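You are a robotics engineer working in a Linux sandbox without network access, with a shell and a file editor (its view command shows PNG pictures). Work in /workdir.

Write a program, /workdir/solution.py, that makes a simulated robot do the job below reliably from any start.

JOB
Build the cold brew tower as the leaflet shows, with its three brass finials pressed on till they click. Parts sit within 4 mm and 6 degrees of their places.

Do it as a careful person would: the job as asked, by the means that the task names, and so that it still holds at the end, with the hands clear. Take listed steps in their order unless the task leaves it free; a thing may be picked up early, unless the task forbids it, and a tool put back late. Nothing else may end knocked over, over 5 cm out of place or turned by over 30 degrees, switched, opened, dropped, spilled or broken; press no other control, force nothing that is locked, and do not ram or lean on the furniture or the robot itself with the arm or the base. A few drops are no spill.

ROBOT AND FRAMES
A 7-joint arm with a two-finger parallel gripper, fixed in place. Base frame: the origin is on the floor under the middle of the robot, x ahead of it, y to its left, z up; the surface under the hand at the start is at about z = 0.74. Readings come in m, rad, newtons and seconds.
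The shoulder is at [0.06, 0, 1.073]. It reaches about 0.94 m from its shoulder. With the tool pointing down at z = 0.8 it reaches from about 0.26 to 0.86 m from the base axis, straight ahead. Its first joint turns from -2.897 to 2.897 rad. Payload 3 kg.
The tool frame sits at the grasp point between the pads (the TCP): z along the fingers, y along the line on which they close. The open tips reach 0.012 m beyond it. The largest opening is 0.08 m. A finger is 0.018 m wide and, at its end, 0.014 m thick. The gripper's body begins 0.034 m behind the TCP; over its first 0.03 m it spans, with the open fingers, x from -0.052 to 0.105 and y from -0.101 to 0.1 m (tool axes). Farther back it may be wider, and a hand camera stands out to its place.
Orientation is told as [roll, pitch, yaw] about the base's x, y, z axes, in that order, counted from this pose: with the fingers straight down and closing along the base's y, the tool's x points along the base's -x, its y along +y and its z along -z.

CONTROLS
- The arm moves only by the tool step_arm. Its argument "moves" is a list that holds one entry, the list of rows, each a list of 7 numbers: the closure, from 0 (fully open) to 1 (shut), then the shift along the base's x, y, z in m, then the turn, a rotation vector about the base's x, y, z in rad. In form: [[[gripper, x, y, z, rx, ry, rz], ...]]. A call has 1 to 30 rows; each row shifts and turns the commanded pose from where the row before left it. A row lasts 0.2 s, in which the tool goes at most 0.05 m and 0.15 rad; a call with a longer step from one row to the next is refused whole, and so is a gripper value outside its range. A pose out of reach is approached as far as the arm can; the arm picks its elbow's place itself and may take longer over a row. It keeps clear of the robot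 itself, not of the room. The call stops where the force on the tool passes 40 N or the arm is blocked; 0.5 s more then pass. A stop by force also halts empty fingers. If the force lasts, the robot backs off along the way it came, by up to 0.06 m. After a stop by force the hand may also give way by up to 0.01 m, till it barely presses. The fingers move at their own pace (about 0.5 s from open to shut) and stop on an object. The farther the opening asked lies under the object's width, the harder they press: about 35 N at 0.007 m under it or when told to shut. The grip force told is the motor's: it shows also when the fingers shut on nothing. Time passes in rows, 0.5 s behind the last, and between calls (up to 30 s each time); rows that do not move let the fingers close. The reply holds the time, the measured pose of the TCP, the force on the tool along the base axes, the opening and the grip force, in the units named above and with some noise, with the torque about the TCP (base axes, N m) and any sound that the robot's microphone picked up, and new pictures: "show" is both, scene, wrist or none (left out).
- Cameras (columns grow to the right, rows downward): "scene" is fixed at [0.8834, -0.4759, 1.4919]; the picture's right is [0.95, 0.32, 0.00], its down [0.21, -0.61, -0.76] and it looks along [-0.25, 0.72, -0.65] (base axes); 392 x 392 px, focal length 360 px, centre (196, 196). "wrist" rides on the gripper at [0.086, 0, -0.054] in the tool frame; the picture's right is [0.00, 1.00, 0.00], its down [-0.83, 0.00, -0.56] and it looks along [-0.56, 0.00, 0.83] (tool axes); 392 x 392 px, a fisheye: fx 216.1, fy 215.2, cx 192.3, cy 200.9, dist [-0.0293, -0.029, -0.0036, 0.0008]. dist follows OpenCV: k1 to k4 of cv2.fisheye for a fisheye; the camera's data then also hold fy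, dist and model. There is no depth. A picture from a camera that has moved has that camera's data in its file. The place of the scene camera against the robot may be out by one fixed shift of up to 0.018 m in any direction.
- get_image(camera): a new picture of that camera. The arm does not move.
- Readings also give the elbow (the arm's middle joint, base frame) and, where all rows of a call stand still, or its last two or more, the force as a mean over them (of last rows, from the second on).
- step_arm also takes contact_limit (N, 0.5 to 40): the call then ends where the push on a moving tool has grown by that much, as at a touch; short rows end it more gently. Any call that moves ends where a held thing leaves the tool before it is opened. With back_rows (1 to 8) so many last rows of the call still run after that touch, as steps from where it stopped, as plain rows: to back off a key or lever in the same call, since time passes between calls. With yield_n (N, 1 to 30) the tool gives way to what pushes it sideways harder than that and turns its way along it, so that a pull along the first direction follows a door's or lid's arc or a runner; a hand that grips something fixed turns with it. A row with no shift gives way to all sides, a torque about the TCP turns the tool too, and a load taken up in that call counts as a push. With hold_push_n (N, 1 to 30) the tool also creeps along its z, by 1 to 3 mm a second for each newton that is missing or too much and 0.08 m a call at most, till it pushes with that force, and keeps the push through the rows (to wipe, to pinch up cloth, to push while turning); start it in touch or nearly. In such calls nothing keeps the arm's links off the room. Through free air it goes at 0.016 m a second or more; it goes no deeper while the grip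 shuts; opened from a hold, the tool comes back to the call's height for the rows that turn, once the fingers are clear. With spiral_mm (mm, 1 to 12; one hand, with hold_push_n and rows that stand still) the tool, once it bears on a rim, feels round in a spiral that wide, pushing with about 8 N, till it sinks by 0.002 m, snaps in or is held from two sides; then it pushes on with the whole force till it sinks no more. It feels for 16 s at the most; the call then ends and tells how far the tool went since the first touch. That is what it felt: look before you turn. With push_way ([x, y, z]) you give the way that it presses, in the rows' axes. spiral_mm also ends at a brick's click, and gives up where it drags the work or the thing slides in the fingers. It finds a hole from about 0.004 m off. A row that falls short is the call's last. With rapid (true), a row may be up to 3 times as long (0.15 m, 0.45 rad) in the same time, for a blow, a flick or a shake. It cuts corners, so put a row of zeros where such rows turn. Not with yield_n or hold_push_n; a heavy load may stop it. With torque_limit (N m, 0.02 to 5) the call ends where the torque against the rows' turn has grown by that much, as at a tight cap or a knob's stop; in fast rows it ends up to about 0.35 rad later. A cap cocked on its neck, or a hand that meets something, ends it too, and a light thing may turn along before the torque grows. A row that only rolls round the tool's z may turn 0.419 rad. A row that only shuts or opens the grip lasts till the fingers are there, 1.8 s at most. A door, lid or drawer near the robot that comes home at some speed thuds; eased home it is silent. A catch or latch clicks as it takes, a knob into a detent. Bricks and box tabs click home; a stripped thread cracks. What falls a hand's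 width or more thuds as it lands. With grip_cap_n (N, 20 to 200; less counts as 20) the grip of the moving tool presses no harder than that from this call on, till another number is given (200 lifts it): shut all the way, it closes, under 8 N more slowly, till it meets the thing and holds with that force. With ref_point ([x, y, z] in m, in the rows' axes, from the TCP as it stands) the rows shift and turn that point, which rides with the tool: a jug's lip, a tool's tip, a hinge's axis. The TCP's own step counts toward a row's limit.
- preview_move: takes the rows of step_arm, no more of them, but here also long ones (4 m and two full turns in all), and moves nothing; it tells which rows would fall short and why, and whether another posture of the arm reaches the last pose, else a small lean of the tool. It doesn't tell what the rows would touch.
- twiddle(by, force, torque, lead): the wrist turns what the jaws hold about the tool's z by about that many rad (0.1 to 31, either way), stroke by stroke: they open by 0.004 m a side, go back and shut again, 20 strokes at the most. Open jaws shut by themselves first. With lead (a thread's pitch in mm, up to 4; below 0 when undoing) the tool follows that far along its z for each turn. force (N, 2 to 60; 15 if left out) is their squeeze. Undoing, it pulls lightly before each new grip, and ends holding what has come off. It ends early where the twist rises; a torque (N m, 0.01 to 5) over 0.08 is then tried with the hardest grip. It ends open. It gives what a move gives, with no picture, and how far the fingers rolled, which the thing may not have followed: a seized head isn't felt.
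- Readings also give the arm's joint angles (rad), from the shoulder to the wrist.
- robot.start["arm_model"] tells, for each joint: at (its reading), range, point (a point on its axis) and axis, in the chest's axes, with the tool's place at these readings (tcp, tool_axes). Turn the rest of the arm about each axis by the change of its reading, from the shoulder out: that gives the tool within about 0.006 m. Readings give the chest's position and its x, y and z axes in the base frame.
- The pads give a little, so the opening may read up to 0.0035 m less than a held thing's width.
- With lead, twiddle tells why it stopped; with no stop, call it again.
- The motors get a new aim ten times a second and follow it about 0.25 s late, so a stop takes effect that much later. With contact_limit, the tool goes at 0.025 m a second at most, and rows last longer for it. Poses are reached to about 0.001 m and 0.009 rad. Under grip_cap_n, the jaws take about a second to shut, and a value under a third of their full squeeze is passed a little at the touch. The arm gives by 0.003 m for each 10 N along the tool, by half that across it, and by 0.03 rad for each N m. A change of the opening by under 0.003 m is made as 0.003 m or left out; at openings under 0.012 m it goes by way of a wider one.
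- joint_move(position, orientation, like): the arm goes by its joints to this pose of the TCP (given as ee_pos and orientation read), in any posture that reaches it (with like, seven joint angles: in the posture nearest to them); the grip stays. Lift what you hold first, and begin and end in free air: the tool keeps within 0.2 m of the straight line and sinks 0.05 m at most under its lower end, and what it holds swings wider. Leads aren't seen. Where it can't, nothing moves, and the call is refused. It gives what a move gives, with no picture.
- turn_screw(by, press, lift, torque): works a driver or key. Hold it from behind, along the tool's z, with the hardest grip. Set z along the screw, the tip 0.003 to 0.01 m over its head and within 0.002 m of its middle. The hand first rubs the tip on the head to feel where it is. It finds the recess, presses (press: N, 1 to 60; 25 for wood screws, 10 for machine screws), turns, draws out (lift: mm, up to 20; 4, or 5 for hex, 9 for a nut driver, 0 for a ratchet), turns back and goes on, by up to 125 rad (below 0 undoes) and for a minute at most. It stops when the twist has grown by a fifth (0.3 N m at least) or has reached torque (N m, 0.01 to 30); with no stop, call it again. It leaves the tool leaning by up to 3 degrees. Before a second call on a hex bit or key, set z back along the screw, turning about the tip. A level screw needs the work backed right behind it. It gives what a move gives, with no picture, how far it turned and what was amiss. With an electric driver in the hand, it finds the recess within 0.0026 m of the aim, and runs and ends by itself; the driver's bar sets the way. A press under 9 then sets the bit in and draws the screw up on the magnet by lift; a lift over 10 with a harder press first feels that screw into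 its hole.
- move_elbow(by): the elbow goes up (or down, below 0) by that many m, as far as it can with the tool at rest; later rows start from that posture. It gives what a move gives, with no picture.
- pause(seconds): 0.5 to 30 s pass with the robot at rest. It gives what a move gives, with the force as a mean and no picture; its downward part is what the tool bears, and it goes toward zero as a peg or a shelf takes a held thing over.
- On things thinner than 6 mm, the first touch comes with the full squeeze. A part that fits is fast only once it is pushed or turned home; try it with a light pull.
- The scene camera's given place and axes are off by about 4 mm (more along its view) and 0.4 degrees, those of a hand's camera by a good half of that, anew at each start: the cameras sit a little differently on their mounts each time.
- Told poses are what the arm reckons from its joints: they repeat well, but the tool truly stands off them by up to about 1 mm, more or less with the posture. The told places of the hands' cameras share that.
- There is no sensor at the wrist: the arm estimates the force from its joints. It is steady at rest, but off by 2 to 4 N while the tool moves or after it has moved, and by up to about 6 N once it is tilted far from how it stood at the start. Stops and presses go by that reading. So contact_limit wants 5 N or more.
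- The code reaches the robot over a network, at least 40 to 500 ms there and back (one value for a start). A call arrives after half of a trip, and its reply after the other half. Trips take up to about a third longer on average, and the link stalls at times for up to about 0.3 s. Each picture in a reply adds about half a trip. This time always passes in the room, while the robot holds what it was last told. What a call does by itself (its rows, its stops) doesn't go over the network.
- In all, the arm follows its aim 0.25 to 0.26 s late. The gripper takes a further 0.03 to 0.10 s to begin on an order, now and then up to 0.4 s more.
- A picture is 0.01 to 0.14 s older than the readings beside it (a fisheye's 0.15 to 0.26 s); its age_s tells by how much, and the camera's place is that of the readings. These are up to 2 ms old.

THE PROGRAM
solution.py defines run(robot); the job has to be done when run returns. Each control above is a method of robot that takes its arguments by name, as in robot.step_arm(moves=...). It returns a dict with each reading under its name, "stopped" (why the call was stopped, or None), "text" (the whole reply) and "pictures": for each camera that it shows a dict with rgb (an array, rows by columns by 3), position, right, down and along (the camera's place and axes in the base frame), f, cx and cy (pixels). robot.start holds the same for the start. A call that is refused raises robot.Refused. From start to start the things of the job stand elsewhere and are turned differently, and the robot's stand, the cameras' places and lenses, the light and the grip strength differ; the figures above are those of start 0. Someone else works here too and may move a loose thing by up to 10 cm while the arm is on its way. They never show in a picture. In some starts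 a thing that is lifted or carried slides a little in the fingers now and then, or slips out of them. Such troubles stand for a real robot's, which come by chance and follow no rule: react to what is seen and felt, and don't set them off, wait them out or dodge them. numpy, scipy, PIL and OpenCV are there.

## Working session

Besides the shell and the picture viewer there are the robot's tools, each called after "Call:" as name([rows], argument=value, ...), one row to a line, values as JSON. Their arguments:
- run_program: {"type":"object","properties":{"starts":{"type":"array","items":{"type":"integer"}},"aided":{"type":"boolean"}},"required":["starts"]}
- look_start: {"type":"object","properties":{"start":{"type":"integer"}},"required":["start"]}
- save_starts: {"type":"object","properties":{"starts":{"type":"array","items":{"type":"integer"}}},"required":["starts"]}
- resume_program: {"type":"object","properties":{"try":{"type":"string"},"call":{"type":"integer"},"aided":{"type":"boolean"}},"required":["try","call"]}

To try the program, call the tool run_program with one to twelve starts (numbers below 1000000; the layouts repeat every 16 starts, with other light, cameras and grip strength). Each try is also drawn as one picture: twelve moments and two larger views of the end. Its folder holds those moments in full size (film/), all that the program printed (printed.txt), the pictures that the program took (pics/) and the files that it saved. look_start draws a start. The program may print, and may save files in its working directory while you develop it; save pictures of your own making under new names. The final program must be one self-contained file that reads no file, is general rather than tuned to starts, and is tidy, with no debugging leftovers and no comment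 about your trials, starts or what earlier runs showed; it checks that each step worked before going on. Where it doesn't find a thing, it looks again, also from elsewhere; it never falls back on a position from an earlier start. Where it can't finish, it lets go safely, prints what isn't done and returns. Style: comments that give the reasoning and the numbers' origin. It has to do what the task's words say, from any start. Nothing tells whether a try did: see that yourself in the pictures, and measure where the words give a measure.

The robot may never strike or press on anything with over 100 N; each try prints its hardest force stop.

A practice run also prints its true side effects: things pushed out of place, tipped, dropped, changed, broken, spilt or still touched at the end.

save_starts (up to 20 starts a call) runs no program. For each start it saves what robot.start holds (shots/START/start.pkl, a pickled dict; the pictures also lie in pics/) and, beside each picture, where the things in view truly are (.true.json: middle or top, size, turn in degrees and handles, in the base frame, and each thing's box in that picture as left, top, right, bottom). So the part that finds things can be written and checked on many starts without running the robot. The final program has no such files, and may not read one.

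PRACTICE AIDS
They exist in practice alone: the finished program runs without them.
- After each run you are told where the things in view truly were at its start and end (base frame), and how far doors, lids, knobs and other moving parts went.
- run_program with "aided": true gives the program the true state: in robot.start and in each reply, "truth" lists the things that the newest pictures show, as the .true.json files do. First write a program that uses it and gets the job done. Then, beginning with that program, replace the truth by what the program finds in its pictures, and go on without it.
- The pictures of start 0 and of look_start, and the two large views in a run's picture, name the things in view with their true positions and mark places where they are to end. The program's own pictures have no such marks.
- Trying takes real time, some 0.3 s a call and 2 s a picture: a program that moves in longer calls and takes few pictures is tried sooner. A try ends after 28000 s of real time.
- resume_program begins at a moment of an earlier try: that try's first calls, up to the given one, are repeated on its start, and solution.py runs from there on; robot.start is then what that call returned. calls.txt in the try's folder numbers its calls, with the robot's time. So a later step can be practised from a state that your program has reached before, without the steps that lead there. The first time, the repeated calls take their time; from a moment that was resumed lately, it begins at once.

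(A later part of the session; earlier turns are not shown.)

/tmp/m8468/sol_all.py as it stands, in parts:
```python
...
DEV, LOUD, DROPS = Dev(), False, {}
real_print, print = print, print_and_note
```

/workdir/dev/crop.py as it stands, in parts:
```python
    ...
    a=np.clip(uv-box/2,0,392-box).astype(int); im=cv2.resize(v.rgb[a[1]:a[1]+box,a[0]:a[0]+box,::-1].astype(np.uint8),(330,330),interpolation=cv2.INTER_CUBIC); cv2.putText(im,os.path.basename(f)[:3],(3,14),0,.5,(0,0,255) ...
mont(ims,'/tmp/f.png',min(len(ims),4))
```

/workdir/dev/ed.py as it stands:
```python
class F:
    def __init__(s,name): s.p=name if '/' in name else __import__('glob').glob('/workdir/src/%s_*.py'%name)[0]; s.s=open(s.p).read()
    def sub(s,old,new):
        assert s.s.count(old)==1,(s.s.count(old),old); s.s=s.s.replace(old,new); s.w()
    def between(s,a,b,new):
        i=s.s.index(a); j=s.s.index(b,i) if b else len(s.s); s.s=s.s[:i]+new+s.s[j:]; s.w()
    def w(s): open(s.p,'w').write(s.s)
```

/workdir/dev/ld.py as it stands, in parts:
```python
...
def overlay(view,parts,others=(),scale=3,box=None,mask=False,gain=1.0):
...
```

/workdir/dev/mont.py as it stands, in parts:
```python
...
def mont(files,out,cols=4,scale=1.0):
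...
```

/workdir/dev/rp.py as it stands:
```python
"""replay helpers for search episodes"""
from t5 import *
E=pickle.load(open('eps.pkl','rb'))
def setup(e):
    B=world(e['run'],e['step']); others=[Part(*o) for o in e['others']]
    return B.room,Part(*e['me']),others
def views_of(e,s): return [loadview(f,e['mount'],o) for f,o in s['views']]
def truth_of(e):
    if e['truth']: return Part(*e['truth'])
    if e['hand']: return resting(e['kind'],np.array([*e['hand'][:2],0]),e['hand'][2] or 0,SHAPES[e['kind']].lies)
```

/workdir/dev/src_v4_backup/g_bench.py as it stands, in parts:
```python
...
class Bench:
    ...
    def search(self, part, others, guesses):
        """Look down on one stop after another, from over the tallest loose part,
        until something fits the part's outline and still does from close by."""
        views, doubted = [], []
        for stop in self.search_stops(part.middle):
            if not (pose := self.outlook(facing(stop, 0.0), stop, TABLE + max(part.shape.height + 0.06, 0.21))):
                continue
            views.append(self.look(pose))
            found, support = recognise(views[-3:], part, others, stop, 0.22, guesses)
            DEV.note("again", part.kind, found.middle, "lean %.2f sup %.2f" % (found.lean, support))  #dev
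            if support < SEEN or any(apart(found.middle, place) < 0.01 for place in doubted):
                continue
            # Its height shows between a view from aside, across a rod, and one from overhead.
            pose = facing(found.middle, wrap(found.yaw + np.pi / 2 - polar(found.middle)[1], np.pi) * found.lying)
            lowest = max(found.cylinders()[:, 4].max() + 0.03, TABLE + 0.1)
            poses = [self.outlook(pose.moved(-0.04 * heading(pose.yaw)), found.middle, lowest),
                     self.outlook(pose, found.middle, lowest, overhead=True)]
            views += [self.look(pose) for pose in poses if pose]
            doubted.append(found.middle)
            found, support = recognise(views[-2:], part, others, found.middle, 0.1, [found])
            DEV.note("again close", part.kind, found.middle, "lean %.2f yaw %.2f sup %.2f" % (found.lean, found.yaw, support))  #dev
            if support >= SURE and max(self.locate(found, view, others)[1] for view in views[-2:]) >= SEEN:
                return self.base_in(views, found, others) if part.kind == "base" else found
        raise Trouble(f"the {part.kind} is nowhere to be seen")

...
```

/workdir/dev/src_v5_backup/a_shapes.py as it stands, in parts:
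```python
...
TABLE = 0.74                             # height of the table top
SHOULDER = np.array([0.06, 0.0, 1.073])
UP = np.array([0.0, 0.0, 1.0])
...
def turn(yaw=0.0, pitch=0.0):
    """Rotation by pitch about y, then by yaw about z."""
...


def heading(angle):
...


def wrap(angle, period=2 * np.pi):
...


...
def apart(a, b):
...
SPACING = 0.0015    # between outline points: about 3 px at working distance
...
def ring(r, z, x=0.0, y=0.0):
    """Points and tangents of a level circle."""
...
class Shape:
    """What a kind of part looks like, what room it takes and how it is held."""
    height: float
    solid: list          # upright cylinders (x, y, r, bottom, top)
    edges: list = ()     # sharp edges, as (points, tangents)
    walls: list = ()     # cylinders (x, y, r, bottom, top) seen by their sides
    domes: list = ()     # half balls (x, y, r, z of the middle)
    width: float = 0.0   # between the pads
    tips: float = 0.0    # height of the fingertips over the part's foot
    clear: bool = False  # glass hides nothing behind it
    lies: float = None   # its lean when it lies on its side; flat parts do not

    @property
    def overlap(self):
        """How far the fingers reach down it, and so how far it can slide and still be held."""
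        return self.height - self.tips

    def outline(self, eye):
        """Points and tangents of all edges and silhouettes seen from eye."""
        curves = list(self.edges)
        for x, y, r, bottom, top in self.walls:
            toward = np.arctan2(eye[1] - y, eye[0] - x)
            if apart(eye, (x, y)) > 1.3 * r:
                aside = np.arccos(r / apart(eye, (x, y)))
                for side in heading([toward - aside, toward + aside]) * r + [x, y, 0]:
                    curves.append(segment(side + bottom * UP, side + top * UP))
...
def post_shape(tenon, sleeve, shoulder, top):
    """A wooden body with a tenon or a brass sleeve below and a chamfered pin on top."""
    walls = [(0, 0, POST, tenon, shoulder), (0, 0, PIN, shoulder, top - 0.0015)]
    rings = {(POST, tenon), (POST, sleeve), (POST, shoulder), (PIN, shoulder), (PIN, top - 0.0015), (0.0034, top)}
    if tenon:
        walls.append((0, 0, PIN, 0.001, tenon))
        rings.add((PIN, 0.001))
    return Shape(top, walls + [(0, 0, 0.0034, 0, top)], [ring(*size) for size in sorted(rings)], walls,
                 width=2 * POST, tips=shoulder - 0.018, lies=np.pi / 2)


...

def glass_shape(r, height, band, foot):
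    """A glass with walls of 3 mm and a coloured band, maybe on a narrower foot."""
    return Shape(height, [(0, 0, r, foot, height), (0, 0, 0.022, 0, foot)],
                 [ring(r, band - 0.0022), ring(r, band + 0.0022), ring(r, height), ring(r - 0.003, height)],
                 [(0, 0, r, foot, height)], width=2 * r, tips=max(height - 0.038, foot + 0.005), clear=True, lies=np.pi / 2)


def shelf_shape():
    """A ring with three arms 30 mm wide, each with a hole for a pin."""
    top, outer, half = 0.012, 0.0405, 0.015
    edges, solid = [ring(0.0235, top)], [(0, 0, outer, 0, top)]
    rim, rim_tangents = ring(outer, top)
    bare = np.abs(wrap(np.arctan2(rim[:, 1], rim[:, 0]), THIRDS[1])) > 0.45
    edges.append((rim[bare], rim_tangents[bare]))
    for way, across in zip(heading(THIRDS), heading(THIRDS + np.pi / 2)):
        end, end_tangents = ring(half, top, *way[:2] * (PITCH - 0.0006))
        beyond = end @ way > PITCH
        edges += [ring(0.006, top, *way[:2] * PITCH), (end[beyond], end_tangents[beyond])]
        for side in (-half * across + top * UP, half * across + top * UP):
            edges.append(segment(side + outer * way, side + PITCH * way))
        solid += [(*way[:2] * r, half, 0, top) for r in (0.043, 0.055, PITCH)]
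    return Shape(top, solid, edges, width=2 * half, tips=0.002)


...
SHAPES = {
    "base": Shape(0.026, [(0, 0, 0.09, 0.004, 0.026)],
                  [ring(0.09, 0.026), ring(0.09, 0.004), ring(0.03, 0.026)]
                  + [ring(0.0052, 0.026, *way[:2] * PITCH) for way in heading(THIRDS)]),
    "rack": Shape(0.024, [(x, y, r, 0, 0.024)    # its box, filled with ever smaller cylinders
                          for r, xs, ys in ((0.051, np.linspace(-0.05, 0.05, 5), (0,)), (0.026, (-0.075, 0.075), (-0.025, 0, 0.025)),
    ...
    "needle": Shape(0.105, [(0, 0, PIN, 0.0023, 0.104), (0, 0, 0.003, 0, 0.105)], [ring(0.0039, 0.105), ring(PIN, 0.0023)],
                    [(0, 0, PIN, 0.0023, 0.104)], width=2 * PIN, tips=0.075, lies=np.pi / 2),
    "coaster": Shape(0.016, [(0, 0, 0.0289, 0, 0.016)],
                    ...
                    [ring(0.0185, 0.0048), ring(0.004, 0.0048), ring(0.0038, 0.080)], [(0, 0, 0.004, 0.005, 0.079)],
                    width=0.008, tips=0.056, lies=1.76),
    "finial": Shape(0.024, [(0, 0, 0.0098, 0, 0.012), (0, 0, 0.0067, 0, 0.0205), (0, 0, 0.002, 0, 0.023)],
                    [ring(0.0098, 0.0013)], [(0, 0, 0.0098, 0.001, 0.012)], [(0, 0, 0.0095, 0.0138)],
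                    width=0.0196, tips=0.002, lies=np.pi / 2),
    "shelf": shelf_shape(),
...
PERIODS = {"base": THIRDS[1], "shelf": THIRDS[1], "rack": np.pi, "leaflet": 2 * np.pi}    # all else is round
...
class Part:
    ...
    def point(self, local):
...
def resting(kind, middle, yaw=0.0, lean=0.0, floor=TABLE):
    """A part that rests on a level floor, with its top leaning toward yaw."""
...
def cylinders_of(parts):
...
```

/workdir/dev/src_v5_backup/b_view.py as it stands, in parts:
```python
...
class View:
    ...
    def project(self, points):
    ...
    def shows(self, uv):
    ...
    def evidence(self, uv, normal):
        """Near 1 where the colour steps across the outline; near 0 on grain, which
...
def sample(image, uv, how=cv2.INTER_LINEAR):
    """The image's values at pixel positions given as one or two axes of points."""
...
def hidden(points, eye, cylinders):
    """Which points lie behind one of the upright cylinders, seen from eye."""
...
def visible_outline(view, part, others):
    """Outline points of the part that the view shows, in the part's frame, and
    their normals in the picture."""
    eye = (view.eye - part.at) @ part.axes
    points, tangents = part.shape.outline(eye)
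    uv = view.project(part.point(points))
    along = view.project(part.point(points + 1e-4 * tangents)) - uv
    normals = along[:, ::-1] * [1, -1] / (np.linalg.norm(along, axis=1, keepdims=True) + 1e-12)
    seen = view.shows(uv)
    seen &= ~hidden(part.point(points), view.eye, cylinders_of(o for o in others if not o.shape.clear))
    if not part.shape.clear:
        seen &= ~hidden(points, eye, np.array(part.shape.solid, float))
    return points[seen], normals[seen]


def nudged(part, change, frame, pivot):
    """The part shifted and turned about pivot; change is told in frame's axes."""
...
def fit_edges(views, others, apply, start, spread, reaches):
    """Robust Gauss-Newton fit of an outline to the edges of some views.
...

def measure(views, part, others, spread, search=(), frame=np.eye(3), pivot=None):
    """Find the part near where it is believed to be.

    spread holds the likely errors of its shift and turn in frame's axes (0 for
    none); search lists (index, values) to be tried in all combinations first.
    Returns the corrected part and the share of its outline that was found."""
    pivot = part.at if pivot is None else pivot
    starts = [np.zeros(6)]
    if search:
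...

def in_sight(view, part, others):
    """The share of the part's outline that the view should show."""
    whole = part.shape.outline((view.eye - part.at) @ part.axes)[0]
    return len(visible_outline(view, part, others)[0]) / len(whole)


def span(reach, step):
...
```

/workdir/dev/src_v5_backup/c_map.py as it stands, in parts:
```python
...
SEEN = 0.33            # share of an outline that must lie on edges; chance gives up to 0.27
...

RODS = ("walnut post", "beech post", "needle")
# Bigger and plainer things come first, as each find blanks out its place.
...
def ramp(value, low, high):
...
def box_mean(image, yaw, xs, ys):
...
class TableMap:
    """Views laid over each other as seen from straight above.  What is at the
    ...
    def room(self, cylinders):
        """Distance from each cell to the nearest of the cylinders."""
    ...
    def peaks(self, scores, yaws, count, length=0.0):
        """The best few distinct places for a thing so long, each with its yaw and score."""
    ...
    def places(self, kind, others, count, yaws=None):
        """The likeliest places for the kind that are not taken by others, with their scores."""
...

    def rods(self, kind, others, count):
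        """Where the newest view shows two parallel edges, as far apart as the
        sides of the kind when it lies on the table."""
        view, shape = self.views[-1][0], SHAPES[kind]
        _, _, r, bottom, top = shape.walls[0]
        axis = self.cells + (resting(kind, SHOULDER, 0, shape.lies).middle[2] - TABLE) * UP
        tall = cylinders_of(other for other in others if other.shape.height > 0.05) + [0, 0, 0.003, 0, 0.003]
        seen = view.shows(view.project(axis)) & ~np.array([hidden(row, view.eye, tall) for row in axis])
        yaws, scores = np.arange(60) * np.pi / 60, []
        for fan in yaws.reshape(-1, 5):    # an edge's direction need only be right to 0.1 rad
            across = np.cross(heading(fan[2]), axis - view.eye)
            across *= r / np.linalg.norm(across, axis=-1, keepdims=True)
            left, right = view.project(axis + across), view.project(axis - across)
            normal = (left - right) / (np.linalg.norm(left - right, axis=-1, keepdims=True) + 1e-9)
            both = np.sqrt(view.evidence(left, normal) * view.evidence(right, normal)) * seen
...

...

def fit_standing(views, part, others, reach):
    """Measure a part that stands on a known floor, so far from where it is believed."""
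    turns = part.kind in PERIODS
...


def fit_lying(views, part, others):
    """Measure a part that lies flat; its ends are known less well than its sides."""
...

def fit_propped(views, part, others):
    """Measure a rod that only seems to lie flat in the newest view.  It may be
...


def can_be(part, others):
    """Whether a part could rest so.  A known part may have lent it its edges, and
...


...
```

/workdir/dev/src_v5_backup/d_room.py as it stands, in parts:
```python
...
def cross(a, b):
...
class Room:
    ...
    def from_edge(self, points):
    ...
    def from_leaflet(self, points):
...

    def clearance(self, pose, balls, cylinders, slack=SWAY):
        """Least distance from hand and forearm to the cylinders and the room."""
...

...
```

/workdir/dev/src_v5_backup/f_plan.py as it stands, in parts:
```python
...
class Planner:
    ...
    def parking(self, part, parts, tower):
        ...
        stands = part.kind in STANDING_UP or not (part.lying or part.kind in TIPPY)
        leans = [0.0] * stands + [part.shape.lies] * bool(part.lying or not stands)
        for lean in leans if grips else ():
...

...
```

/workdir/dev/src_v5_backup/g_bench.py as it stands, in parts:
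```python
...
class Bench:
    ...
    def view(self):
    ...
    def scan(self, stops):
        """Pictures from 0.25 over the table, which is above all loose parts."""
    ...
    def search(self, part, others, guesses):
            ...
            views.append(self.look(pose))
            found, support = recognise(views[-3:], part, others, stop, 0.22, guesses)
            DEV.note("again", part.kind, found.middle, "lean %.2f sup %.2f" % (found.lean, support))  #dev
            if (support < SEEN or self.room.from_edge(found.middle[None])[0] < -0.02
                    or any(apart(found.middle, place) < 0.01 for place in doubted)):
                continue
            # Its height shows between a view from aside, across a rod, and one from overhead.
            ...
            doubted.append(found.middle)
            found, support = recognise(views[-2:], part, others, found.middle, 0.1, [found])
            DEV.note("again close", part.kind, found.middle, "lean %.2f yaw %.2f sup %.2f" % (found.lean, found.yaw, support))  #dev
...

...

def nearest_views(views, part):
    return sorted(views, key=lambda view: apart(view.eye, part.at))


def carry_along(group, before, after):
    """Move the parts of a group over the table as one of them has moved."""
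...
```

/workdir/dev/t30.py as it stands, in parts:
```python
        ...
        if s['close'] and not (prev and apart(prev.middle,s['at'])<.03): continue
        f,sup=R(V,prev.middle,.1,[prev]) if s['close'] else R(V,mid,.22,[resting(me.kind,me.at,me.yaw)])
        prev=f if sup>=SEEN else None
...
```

```bash
cd /workdir/dev && python3 - <<'EOF'
from ed import F
f=F('a')
f.sub("""    lies: float = None   # its lean when it lies on its side; flat parts do not
""","""    lies: tuple = ()     # the leans at which it can lie on its side; flat parts do not
    fallen: object = None    # the shape that it then shows, if that is another
""")
f.sub("tips=shoulder - 0.018, lies=np.pi / 2)","tips=shoulder - 0.018, lies=(np.pi / 2,))")
f.between("def glass_shape(","def shelf_shape",'''def glass_shape(r, height, band, foot):
    """A glass with walls of 3 mm and a coloured band, maybe on a narrower foot, onto
    which it can tip when it lies.  Seen through both walls it is all but opaque."""
    body, under = (0, 0, r, foot, height), [(0, 0, 0.022, 0, foot)] * (foot > 0)
    glass = Shape(height, [body, *under], [ring(r, band - 0.0022), ring(r, band + 0.0022), ring(r, height), ring(r - 0.003, height)],
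                  [body], width=2 * r, tips=max(height - 0.038, foot + 0.005), clear=True,
                  lies=(np.pi / 2, *(np.arctan2(foot, r - 0.022) for _ in under)))
    bottoms = [ring(radius, bottom) for _, _, radius, bottom, _ in glass.solid]
    return replace(glass, fallen=replace(glass, edges=glass.edges + bottoms, walls=glass.solid, clear=False))


''')
f.sub("tips=0.075, lies=np.pi / 2)","tips=0.075, lies=(np.pi / 2,))")
f.sub("lies=1.76)","lies=(1.76,))")
f.sub("tips=0.002, lies=np.pi / 2)","tips=0.002, lies=(np.pi / 2,))")
f.sub('''    @property
    def middle(self):''','''    @property
    def looks(self):
        return self.lying and self.shape.fallen or self.shape

    @property
    def middle(self):''')
f=F('b')
f.sub("points, tangents = part.shape.outline(eye)","points, tangents = part.looks.outline(eye)")
f.sub("if not o.shape.clear))\n    if not part.shape.clear:","if not o.looks.clear))\n    if not part.looks.clear:")
f.sub("whole = part.shape.outline(","whole = part.looks.outline(")
f=F('f')
f.sub("[part.shape.lies] * bool(part.lying or not stands)","list(part.shape.lies[:1]) * bool(part.lying or not stands)")
f=F('c')
f.between("    def rods(self","def fit_standing",'''    def rods(self, kind, others, room, count):
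        """Where the newest view shows two parallel edges, as far apart as the sides
        of the kind when it lies on the table, with something strange between them."""
        (view, colours), shape = self.views[-1], SHAPES[kind]
        _, _, r, bottom, top = shape.walls[0]
        axis = self.cells + (resting(kind, SHOULDER, 0, *shape.lies).middle[2] - TABLE) * UP
        weight = np.array([(1 + 0.7 * strangeness(view, colours, row, others, room)) * view.shows(view.project(row)) for row in axis])
        weight *= room.is_free(self.cells)
        yaws, scores = np.arange(60) * np.pi / 60, []
        for fan in yaws.reshape(-1, 5):    # an edge's direction need only be right to 0.1 rad
            across = np.cross(heading(fan[2]), axis - view.eye)
            across *= r / np.linalg.norm(across, axis=-1, keepdims=True)
            left, right = view.project(axis + across), view.project(axis - across)
            normal = (left - right) / (np.linalg.norm(left - right, axis=-1, keepdims=True) + 1e-9)
            both = np.sqrt(view.evidence(left, normal) * view.evidence(right, normal)) * weight
            scores += [box_mean(both, yaw, np.array([-0.5, 0.5]) * (top - bottom), (-0.0011, 0.0011)) for yaw in fan]
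        offset = (shape.height - top - bottom) / 2
        return [resting(kind, cell + offset * heading(way), way, *shape.lies)
                for cell, yaw, _ in self.peaks(scores, yaws, count, shape.height) for way in (yaw, yaw + np.pi)]


def strangeness(view, colours, points, others, room):
    """1 where the view shows wood or metal at the points although their sight lines
    end on the bare table, -1 where it shows the table, 0 where it cannot tell."""
    uv = view.project(points)
    ground = view.eye + (points - view.eye) * (TABLE - view.eye[2]) / (points[:, 2:] - view.eye[2])
    bare = room.is_free(ground) & ~hidden(ground, view.eye, cylinders_of(others) + [0, 0, 0.002, -0.01, 0.002])
    warm = ramp(sample(colours, uv)[:, 0], 0.08, 0.25)
    return view.shows(uv) * (warm * bare - (1 - warm) * ~hidden(points, view.eye, cylinders_of(others)))


''')
f.between("def can_be(",None,'''def can_be(part, others, room):
    """Whether a part could rest so.  A known part may have lent it its edges, and
    then the two are in one place.  A lying part cannot run through another, and
    a propped one needs something to lean on."""
    x, y, r, bottom, top = cylinders_of(other for other in others if other.shape.clear == part.shape.clear or part.lying).T
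    axis = part.point(np.linspace(0, part.shape.height, 21)[:, None] * UP)
    out = np.hypot(axis[:, :1] - x, axis[:, 1:2] - y) - r
    over = np.maximum(axis[:, 2:] - top, bottom - axis[:, 2:])
    if (np.maximum(out + 0.2 * r, over)[10] < 0).any() or part.lowest < TABLE - 0.004 or not room.is_free(axis[10:11])[0]:
        return False
    flat = part.lowest < TABLE + 0.004 and any(abs(part.lean - lean) < 0.03 for lean in part.shape.lies)
    return not part.lying or -0.003 < np.maximum(out, over).min() < (1 if flat else part.shape.width / 2 + 0.004)


def recognise(views, part, others, room, middle, reach, guesses):
    """The pose of the part that puts most of its outline on edges, and the share
    that does.  Guesses are tried, and what the map shows round the middle."""
    table, shape = TableMap(views, middle, reach), part.shape
    fits = [fit_lying(views, guess, others) if guess.lying else fit_standing(views, guess, others, 0.016) for guess in guesses]
    for place, _ in table.places(part.kind, others, 3):
        yaw = part.yaw + wrap(place.yaw - part.yaw, PERIODS[part.kind]) if part.kind in PERIODS else 0.0
        fits.append(fit_standing(views, replace(place, axes=turn(yaw), shape=shape), others, 0.008))
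        if part.kind not in RODS:    # about as broad as long, so its colour shows it lying too
            fits += [fit_lying(views, resting(part.kind, place.at, way, lean), others)
                     for lean in shape.lies for way in np.arange(0, 2 * np.pi, 0.028 / shape.height)]
    for rod in table.rods(part.kind, others, room, 3) if part.kind in RODS else ():
        fits.append(fit_lying(views, rod, others))
        if len(views) > 1:
            # More freedom always fits a little better, so it has to win clearly.
            found, support = fit_propped(views, rod, others)
            fits.append((found, support - 0.06))
    rated = [(10.0, (part, 0.0))]    # under 10 points more than chance prove nothing
    for found, support in (fit for fit in fits if can_be(fit[0], others, room)):
        points = sum(len(visible_outline(view, found, others)[0]) for view in views)
        if part.kind in RODS and points:
            # Their edges are weak in their own shadow.  Their colour makes up for
            # that, and tells the long pin from the short tenon.
            axis = found.point(np.arange(0.001, shape.height, SPACING)[:, None] * UP)
            support += 0.4 * sum(strangeness(*seen, axis, others, room).sum() for seen in table.views) / points - 0.06
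        rated.append(((support - SEEN) * points, (found, support)))
    DEV.rated(rated)  #dev
    return max(rated, key=lambda rating: rating[0])[1]
''')
f.sub('RODS = ("walnut post", "beech post", "needle")','RODS = ("walnut post", "beech post", "needle", "filter")')
f=F('d')
f.sub('''    def clearance(self, pose''','''    def is_free(self, points):
        """Whether points are over the table and in front of the leaflet, by the
        few millimetres to which those are known."""
        return (self.from_edge(points) > 0.005) & (self.from_leaflet(points) > 0.005)

    def clearance(self, pose''')
f=F('g')
f.sub("recognise(views[-3:], part, others, stop, 0.22, guesses)","recognise(views[-3:], part, others, self.room, stop, 0.22, guesses)")
f.sub("recognise(views[-2:], part, others, found.middle, 0.1, [found])","recognise(views[-2:], part, others, self.room, found.middle, 0.1, [found])")
f.sub("""            if (support < SEEN or self.room.from_edge(found.middle[None])[0] < -0.02
                    or any(apart(found.middle, place) < 0.01 for place in doubted)):
""","""            if support < SEEN or any(apart(found.middle, place) < 0.01 for place in doubted):
""")
f=F('/workdir/dev/t30.py')
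f.sub("[resting(me.kind,me.at,me.yaw)]","[resting(me.kind,e['steps'][0]['tcp'],me.yaw)]")
EOF
grep -n RODS ../src/*.py | cut -c1-120
cat > r30.sh <<'EOF'
(OMP_NUM_THREADS=1 python3 t30.py 0 $1 > /tmp/o0.txt 2>&1 & OMP_NUM_THREADS=1 python3 t30.py 1 $1 > /tmp/o1.txt 2>&1; wait); cat /tmp/o0.txt /tmp/o1.txt | sort -n | cut -c1-260
EOF
sh r30.sh
```

```text
../src/c_map.py:10:RODS = ("walnut post", "beech post", "needle", "filter")
../src/c_map.py:266:        if part.kind not in RODS:    # about as broad as long, so its colour shows it lying too
../src/c_map.py:269:    for rod in table.rods(part.kind, others, room, 3) if part.kind in RODS else ():
../src/c_map.py:278:        if part.kind in RODS and points:
                                       ~~~~~~~~^^^
                                       ~~~~~~~~^^^
                                   ~~~~^^^^^^^^^^^
                                   ~~~~^^^^^^^^^^^
                         ~~~~~~~^^^^^^^^^^^^^^^^^^^^^^^^^^^^^^^^^^^^^^^^^^^^^^^^^^^^^^^^^^^^^^^^^^^^^^^^^^^^^^^^^
                         ~~~~~~~^^^^^^^^^^^^^^^^^^^^^^^^^^^^^^^^^^^^^^^^^^^^^^^^^^^^^^^^^^^^^^^^^^^^^^^^^^^^^^^^^
           ~~~~~~~~^^^^^^^^^^^^^^^^^^^^^^^^^^^^^^^^^^^^^^^^^^^^^^^^^^^^^^^^^^^
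           ~~~~~~~~^^^^^^^^^^^^^^^^^^^^^^^^^^^^^^^^^^^^^^^^^^^^^^^^^^^^^^^^^^^
    e=E[i]; room,me,others=setup(e); T=truth_of(e); out=[]; t0=time.time()
    e=E[i]; room,me,others=setup(e); T=truth_of(e); out=[]; t0=time.time()
    if e['hand']: return resting(e['kind'],np.array([*e['hand'][:2],0]),e['hand'][2] or 0,SHAPES[e['kind']].lies)
    if e['hand']: return resting(e['kind'],np.array([*e['hand'][:2],0]),e['hand'][2] or 0,SHAPES[e['kind']].lies)
    part = Part(kind, np.zeros(3), turn(yaw, lean))
    part = Part(kind, np.zeros(3), turn(yaw, lean))
    return np.array([[c * cp, -s, c * sp], [s * cp, c, s * sp], [-sp, 0, cp]])
    return np.array([[c * cp, -s, c * sp], [s * cp, c, s * sp], [-sp, 0, cp]])
  File "/tmp/m8626/sol_all.py", line 258, in resting
  File "/tmp/m8626/sol_all.py", line 30, in turn
  File "/tmp/m8627/sol_all.py", line 258, in resting
  File "/tmp/m8627/sol_all.py", line 30, in turn
  File "/workdir/dev/rp.py", line 10, in truth_of
  File "/workdir/dev/rp.py", line 10, in truth_of
  File "/workdir/dev/t30.py", line 7, in <module>
  File "/workdir/dev/t30.py", line 7, in <module>
0 start44 walnut post lying FALSE0.58(0.522 0.480 l1.57 y1.53) C+0.59 3.0s
Traceback (most recent call last):
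Traceback (most recent call last):
ValueError: setting an array element with a sequence. The requested array has an inhomogeneous shape after 2 dimensions. The detected shape was (3, 3) + inhomogeneous part.
ValueError: setting an array element with a sequence. The requested array has an inhomogeneous shape after 2 dimensions. The detected shape was (3, 3) + inhomogeneous part.
2 start44 carafe  . . . . . . . . . 12.7s
4 start35 walnut post lying FALSE0.71(0.300 0.715 l0.00 y-0.00) 1.6s
5 start44 walnut post  weak 1.4s
6 start44 walnut post lying FALSE0.67(0.522 0.468 l1.57 y-2.05) C+0.69 3.0s
7 start44 walnut post lying +0.58 C+0.60 3.2s
11 start44 beech post  weak 1.3s
14 start44 needle lying FALSE0.65(0.571 0.490 l1.57 y1.42) CFALSE0.63(0.568 0.490 l1.57 y1.35) 2.0s
25 start55 water glass lying +0.63 C+0.61 23.9s
32 start64 walnut post  . 1.5s
33 start64 walnut post lying MISS +0.54 C+0.66 4.4s
37 start65 walnut post lying MISS +0.58 C+0.69 3.8s
38 start66 walnut post  . ?0.59(0.663 0.664 l1.75 y0.46) C?0.58(0.662 0.664 l1.75 y0.47) 3.8s
39 start66 walnut post lying +0.57 C+0.45 3.6s
40 start67 walnut post  ?0.87(0.352 0.676 l0.00 y-0.00) . 3.1s
41 start67 walnut post  . ?0.41(0.449 0.566 l1.57 y-0.71) ?0.39(0.399 0.652 l1.57 y2.73) ?0.48(0.448 0.566 l1.56 y-0.71) . 5.4s
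42 start68 walnut post lying +0.56 C+0.61 3.6s
43 start68 walnut post  ?0.68(0.496 0.761 l0.00 y-0.00) . 4.1s
45 start69 walnut post  . . . ?0.78(0.466 0.477 l0.00 y-0.00) . . . 5.4s
```

```bash
cd /workdir/dev && sed -i 's/SHAPES\[e\[.kind.\]\].lies)/SHAPES[e["kind"]].lies[0])/' rp.py && python3 - <<'EOF'
from ed import F
f=F('b')
f.between("def measure(views","def in_sight",'''def scan(views, part, others, search, frame=np.eye(3), pivot=None):
    """Try the part shifted and turned by all combinations of the values in search, a
    list of (index, values).  Returns the three best distinct ones with their merit,
    which is by how many outline points more than chance (one in five) lie on edges."""
    pivot = part.at if pivot is None else pivot
    cells = np.indices([len(values) for _, values in search]).reshape(len(search), -1).T
    grid, merit, best = np.zeros((len(cells), 6)), np.zeros(len(cells)), []
    for column, (index, values) in enumerate(search):
        grid[:, index] = values[cells[:, column]]
    rotations = Rotation.from_rotvec(grid[:, 3:] @ frame.T).as_matrix().transpose(0, 2, 1)
    shifts = pivot + grid[:, None, :3] @ frame.T
    for view in views:
        points, normals = visible_outline(view, part, others)
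        for some in np.array_split(np.arange(len(grid)), 1 + len(grid) // 2000) if len(points) else ():
            placed = (part.point(points) - pivot) @ rotations[some] + shifts[some]
            merit[some] += (view.evidence(view.project(placed), normals) - 0.2).sum(1)
    for _ in range(3):
        best.append((merit.max(), grid[merit.argmax()]))
        merit[np.abs(cells - cells[merit.argmax()]).max(1) <= 1] = -np.inf
    return best


def measure(views, part, others, spread, search=(), frame=np.eye(3), pivot=None):
    """Find the part near where it is believed to be.

    spread holds the likely errors of its shift and turn in frame's axes (0 for
    none).  Rings lie close together, so several placings from the search get a
    fit.  Returns the corrected part and the share of its outline that was found."""
    pivot = part.at if pivot is None else pivot
    starts = [np.zeros(6)] + [change for _, change in (scan(views, part, others, search, frame, pivot) if search else ())]
    fits = [fit_edges(views, others, lambda v: nudged(part, v, frame, pivot), start, np.array(spread, float),
                      (3, 2, 2, 1.5, 1.5)) for start in starts]
    # A fit from the believed place wins a near tie.
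    values, support = fits[np.argmax([fit[1] + 0.04 * (number == 0) for number, fit in enumerate(fits)])]
    return nudged(part, values, frame, pivot), support


''')
f=F('c')
f.sub('''        if part.kind not in RODS:    # about as broad as long, so its colour shows it lying too
            fits += [fit_lying(views, resting(part.kind, place.at, way, lean), others)
                     for lean in shape.lies for way in np.arange(0, 2 * np.pi, 0.028 / shape.height)]
''','''        if part.kind not in RODS:    # about as broad as long, so its colour shows it lying too
            fits += [fit_lying(views, fallen, others) for fallen in toppled(views, place, others)]
''')
f.sub('''def fit_propped(''','''def toppled(views, place, others):
    """The two likeliest ways in which a squat part may lie, about where it seems to stand."""
    tried, near = [], span(0.25 * place.shape.height, 0.002)
    for lean in place.shape.lies:
        for yaw in np.arange(0, 2 * np.pi, 0.014 / place.shape.height):
            part = resting(place.kind, place.at, yaw, lean)
            merit, shift = scan(nearest_views(views, place)[:1], part, others, [(0, near), (1, near)])[0]
            tried.append((merit, replace(part, at=part.at + shift[:3])))
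    return [part for _, part in sorted(tried, key=lambda trial: -trial[0])[:2]]


def fit_propped(''')
f.sub('''def fit_standing(''','''def nearest_views(views, part):
    return sorted(views, key=lambda view: apart(view.eye, part.at))


def fit_standing(''')
f=F('g')
f.sub('''def nearest_views(views, part):
    return sorted(views, key=lambda view: apart(view.eye, part.at))


''','')
EOF
grep -n "def scan\|self.scan" ../src/*.py | cut -c1-100; sh r30.sh 5,11,25,46,68,80,82,53,54,77,90,81,60
```

```text
../src/b_view.py:168:def scan(views, part, others, search, frame=np.eye(3), pivot=None):
../src/g_bench.py:116:    def scan(self, stops):
../src/g_bench.py:131:            views = self.scan((0.55, azimuth, 0) for azimuth in np.arange(1.8,
../src/g_bench.py:136:        views = self.scan([(0.42, azimuth, 0) for azimuth in fan] + [(0.66, az
5 start44 walnut post  weak 1.6s
11 start44 beech post  weak 1.4s
25 start55 water glass lying +0.63 C+0.61 6.9s
46 start70 carafe lying +0.61(0.688 0.274 l1.57 y1.88) C+0.65(0.688 0.274 l1.57 y1.89) 3.2s
53 tart200 walnut post lying +0.66(0.458 0.436 l1.57 y-2.01) 1.4s
54 tart200 walnut post lying +0.68(0.458 0.436 l1.57 y-2.02) +0.68(0.458 0.436 l1.57 y-2.01) +0.69(0.458 0.436 l1.57 y-2.01) +0.61(0.458 0.436 l1.57 y-2.02) . MISS 5.3s
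60 tart201 beech post  weak 1.4s
68 tart202 water glass lying +0.55 +0.53 C+0.56 +0.57 +0.58 MISS . FALSE0.58(0.438 0.430 l1.57 y-2.66) 7.4s
77 tart204 filter lying +0.45(0.745 0.278 l1.76 y0.62) 1.3s
80 tart205 grounds glass lying +0.55(0.695 0.401 l1.33 y0.94) +0.50(0.695 0.401 l1.33 y0.94) +0.48(0.695 0.401 l1.33 y0.94) +0.47(0.695 0.401 l1.33 y0.94) +0.46(0.695 0.401 l1.33 y0.94) +0.48(0.695 0.402 l1.33 y0.94) +0.45(0.695 0.401 l1.33 y0.94) . FALSE0.48(
81 tart206 walnut post lying MISS 1.4s
82 tart206 carafe lying +0.49 +0.54 +0.53 C+0.60 3.6s
90 tart207 filter lying MISS 1.5s
```

```bash
cd /workdir/dev && cat > t31.py <<'EOF'
"""show replays: t31.py ep:step ..."""
from rp import *
S.LOUD=False; ims=[]
for a in sys.argv[1:]:
    i,k=map(int,a.split(':')); e=E[i]; s=e['steps'][k]; room,me,others=setup(e); T=truth_of(e); V=views_of(e,s)
    mid=np.r_[(s['at'] if s['close'] else s['tcp'])[:2],TABLE]
    f,sup=recognise(V,me,others,room,mid,.1 if s['close'] else .22,[T] if s['close'] else [resting(me.kind,e['steps'][0]['tcp'],me.yaw)])
    print(a,e['kind'],e['run'][-12:],s['line'][:80],'\n  ',DEV.lines[-1][:260],'\n   truth',T and (T.middle.round(3).tolist(),round(T.lean,2),round(T.yaw,2),can_be(T,others,room)))
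    v=V[-1]; im=overlay(v,[f]*(sup>0)+([T] if T else []),others,scale=2,gain=min(2.5,200/np.percentile(v.rgb,98)))
    cv2.putText(im,a,(3,14),0,.5,(0,0,255),1); ims.append(im)
mont(ims,'/tmp/f.png',min(len(ims),2 if len(ims)<5 else 3))
EOF
OMP_NUM_THREADS=1 python3 t31.py 5:0 60:0 68:8 81:0 90:0 80:8
```

```text
5:0 walnut post /028_start44   154 again walnut post [0.564 0.646 0.829] lean 0.00 sup 0.82 
       0   rated 10/0.00(0.565 0.647 0.829 y-0.00 l0.00) -8/0.28(0.545 0.626 0.821 y-0.00 l0.00) -21/0.19(0.498 0.783 0.821 y-0.00 l0.00) -35/0.10(0.504 0.824 0.821 y-0.00 l0.00) 
   truth ([0.564, 0.647, 0.828], np.float64(0.0), np.float64(0.0), True)
60:0 beech post 033_start201   901 again beech post [0.481 0.635 0.825] lean 0.00 sup 0.67 
       0   rated 10/0.00(0.482 0.636 0.825 y-0.00 l0.00) -2/0.32(0.481 0.635 0.801 y-0.00 l0.00) -4/0.24(0.454 0.417 0.801 y-0.00 l0.00) -16/0.00(0.265 0.558 0.801 y-0.00 l0.00) 
   truth ([0.481, 0.635, 0.825], np.float64(0.0), np.float64(-0.0), True)
68:8 water glass 033_start202  1318 again close water glass [0.687 0.075 0.777] lean 0.00 yaw 0.00 sup 0.00 
       0   rated 34/0.72(0.722 0.166 0.777 y-0.00 l0.00) 10/0.00(0.687 0.074 0.777 y0.00 l0.00) -0/0.00(0.781 0.084 0.769 y0.11 l1.57) -3/0.19(0.708 0.151 0.778 y-0.00 l0.00) 
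   truth ([0.781, 0.084, 0.769], np.float64(1.57), np.float64(0.11), np.True_)Traceback (most recent call last):
  File "/workdir/dev/t31.py", line 9, in <module>
    v=V[-1]; im=overlay(v,[f]*(sup>0)+([T] if T else []),others,scale=2,gain=min(2.5,200/np.percentile(v.rgb,98)))
                          ~~~^^~~~~~~
TypeError: can't multiply sequence by non-int of type 'numpy.bool'
```

View /tmp/f.png

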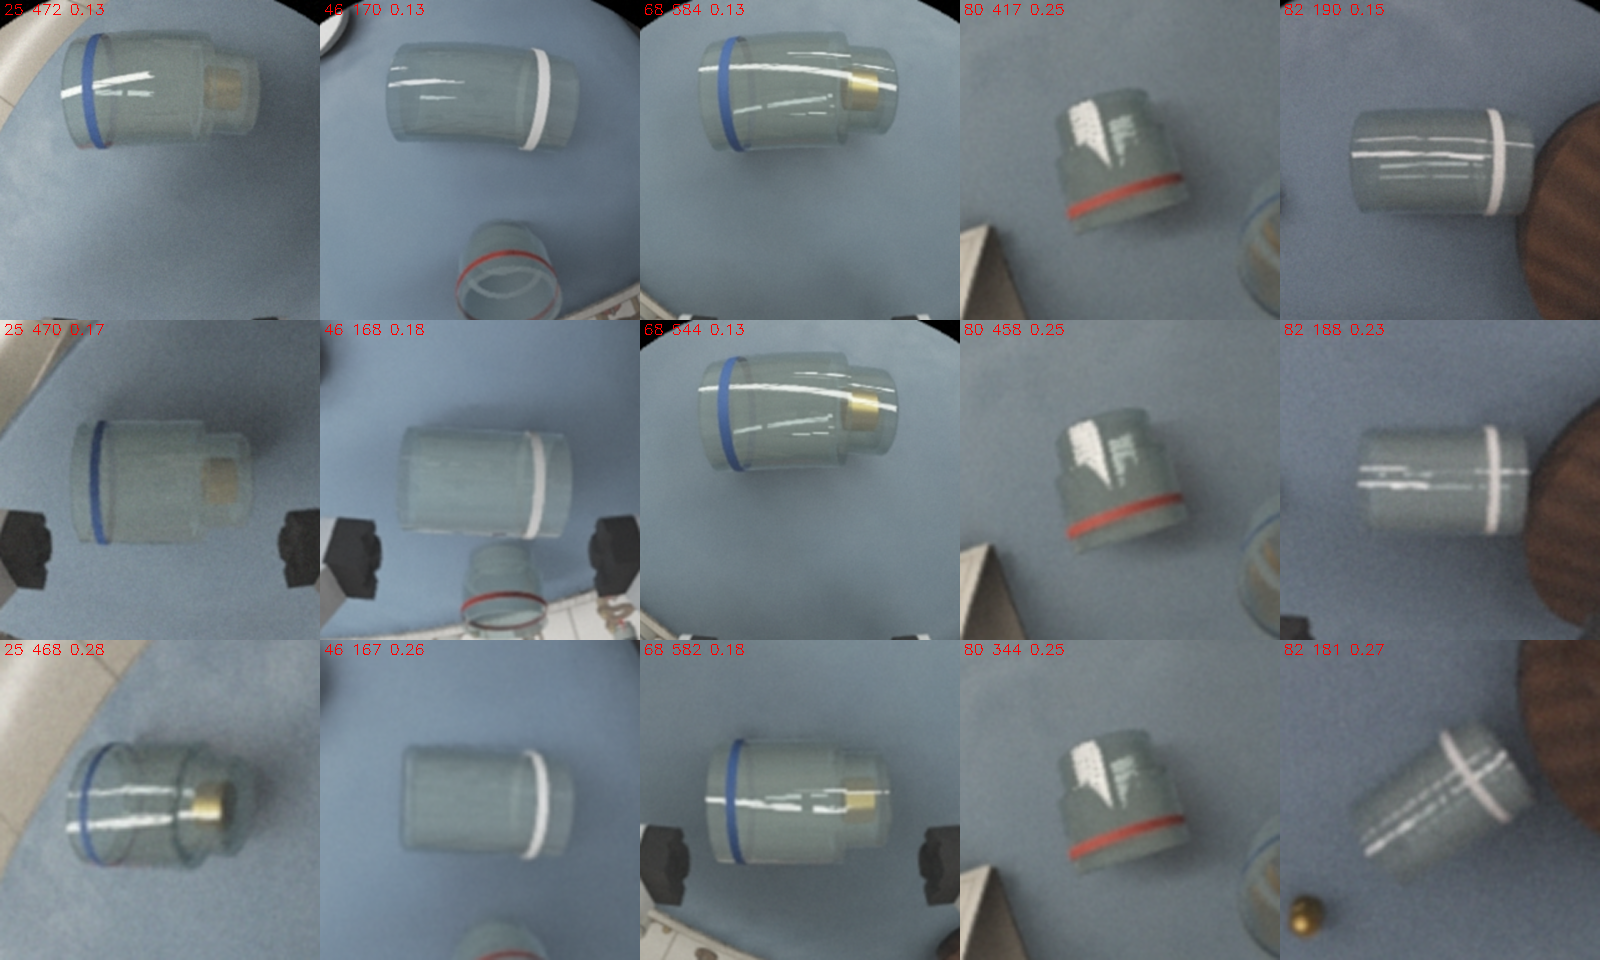

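```bash
cd /workdir/dev && sed -i 's/\[f\]\*(sup>0)/[f]*int(sup>0)/; s/\[resting(me.kind,e\[.steps.\]\[0\]\[.tcp.\],me.yaw)\]/[resting(me.kind,e["steps"][0]["tcp"],me.yaw),me]/' t31.py t30.py && OMP_NUM_THREADS=1 python3 t31.py 68:7 68:8 81:0 90:0 80:8 41:3 | cut -c1-250
```

```text
68:7 water glass 033_start202  1303 again water glass [0.43  0.425 0.778] lean 0.00 sup 0.48 
       0   rated 20/0.58(0.438 0.430 0.769 y-2.66 l1.57) 14/0.46(0.438 0.430 0.769 y0.48 l1.57) 12/0.56(0.430 0.446 0.769 y-2.64 l1.57) 10/0.00(0.687 0.074 0.777 y0.00 l0.00) 
   truth ([0.781, 0.084, 0.769], np.float64(1.57), np.float64(0.11), np.True_)
68:8 water glass 033_start202  1318 again close water glass [0.687 0.075 0.777] lean 0.00 yaw 0.00 sup 0.00 
       0   rated 34/0.72(0.722 0.166 0.777 y-0.00 l0.00) 10/0.00(0.687 0.074 0.777 y0.00 l0.00) -0/0.00(0.781 0.084 0.769 y0.11 l1.57) -3/0.19(0.708 0.151 0.778 y-0.00 l0.00) 
   truth ([0.781, 0.084, 0.769], np.float64(1.57), np.float64(0.11), np.True_)
81:0 walnut post 033_start206   242 again walnut post [0.384 0.603 0.845] lean 0.00 sup 0.38 
       0   rated 10/0.00(0.462 0.627 0.829 y-0.00 l0.00) -13/0.01(0.378 0.374 0.821 y-0.00 l0.00) -14/0.25(0.221 0.687 0.749 y-2.55 l1.57) -14/-0.01(0.181 0.504 0.821 y-0.00 l0.00) 
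   truth ([0.327, 0.611, 0.762], np.float64(1.79), np.float64(3.06), np.True_)
90:0 filter 033_start207   667 again filter [0.795 0.396 0.752] lean 1.76 sup 0.53 
       0   rated 10/0.00(0.678 0.320 0.780 y0.00 l0.00) 8/0.40(0.731 0.356 0.752 y0.57 l1.76) -14/0.18(0.520 0.331 0.752 y1.12 l1.76) -15/0.22(0.892 0.175 0.752 y1.13 l1.76) 
   truth ([0.734, 0.359, 0.752], np.float64(1.76), np.float64(0.0), np.True_)
80:8 grounds glass 033_start205   683 again grounds glass [0.659 0.351 0.768] lean 0.00 sup 0.00 
       0   rated 76/0.48(0.510 -0.010 0.768 y-2.36 l1.33) 73/0.47(0.510 -0.010 0.768 y-2.36 l1.33) 10/0.00(0.658 0.350 0.768 y0.00 l0.00) -68/0.12(0.662 0.354 0.768 y-0.00 l0.00) 
   truth ([0.695, 0.404, 0.767], np.float64(1.57), np.float64(0.0), np.True_)
41:3 walnut post /031_start67   269 again walnut post [0.182 0.454 0.821] lean 0.00 sup 0.53 
       0   rated 69/0.48(0.448 0.566 0.774 y-0.71 l1.56) 10/0.00(0.340 0.652 0.829 y-0.00 l0.00) 9/0.35(0.448 0.566 0.774 y2.44 l1.56) -11/0.21(0.181 0.445 0.821 y-0.00 l0.00) 
   truth None
```

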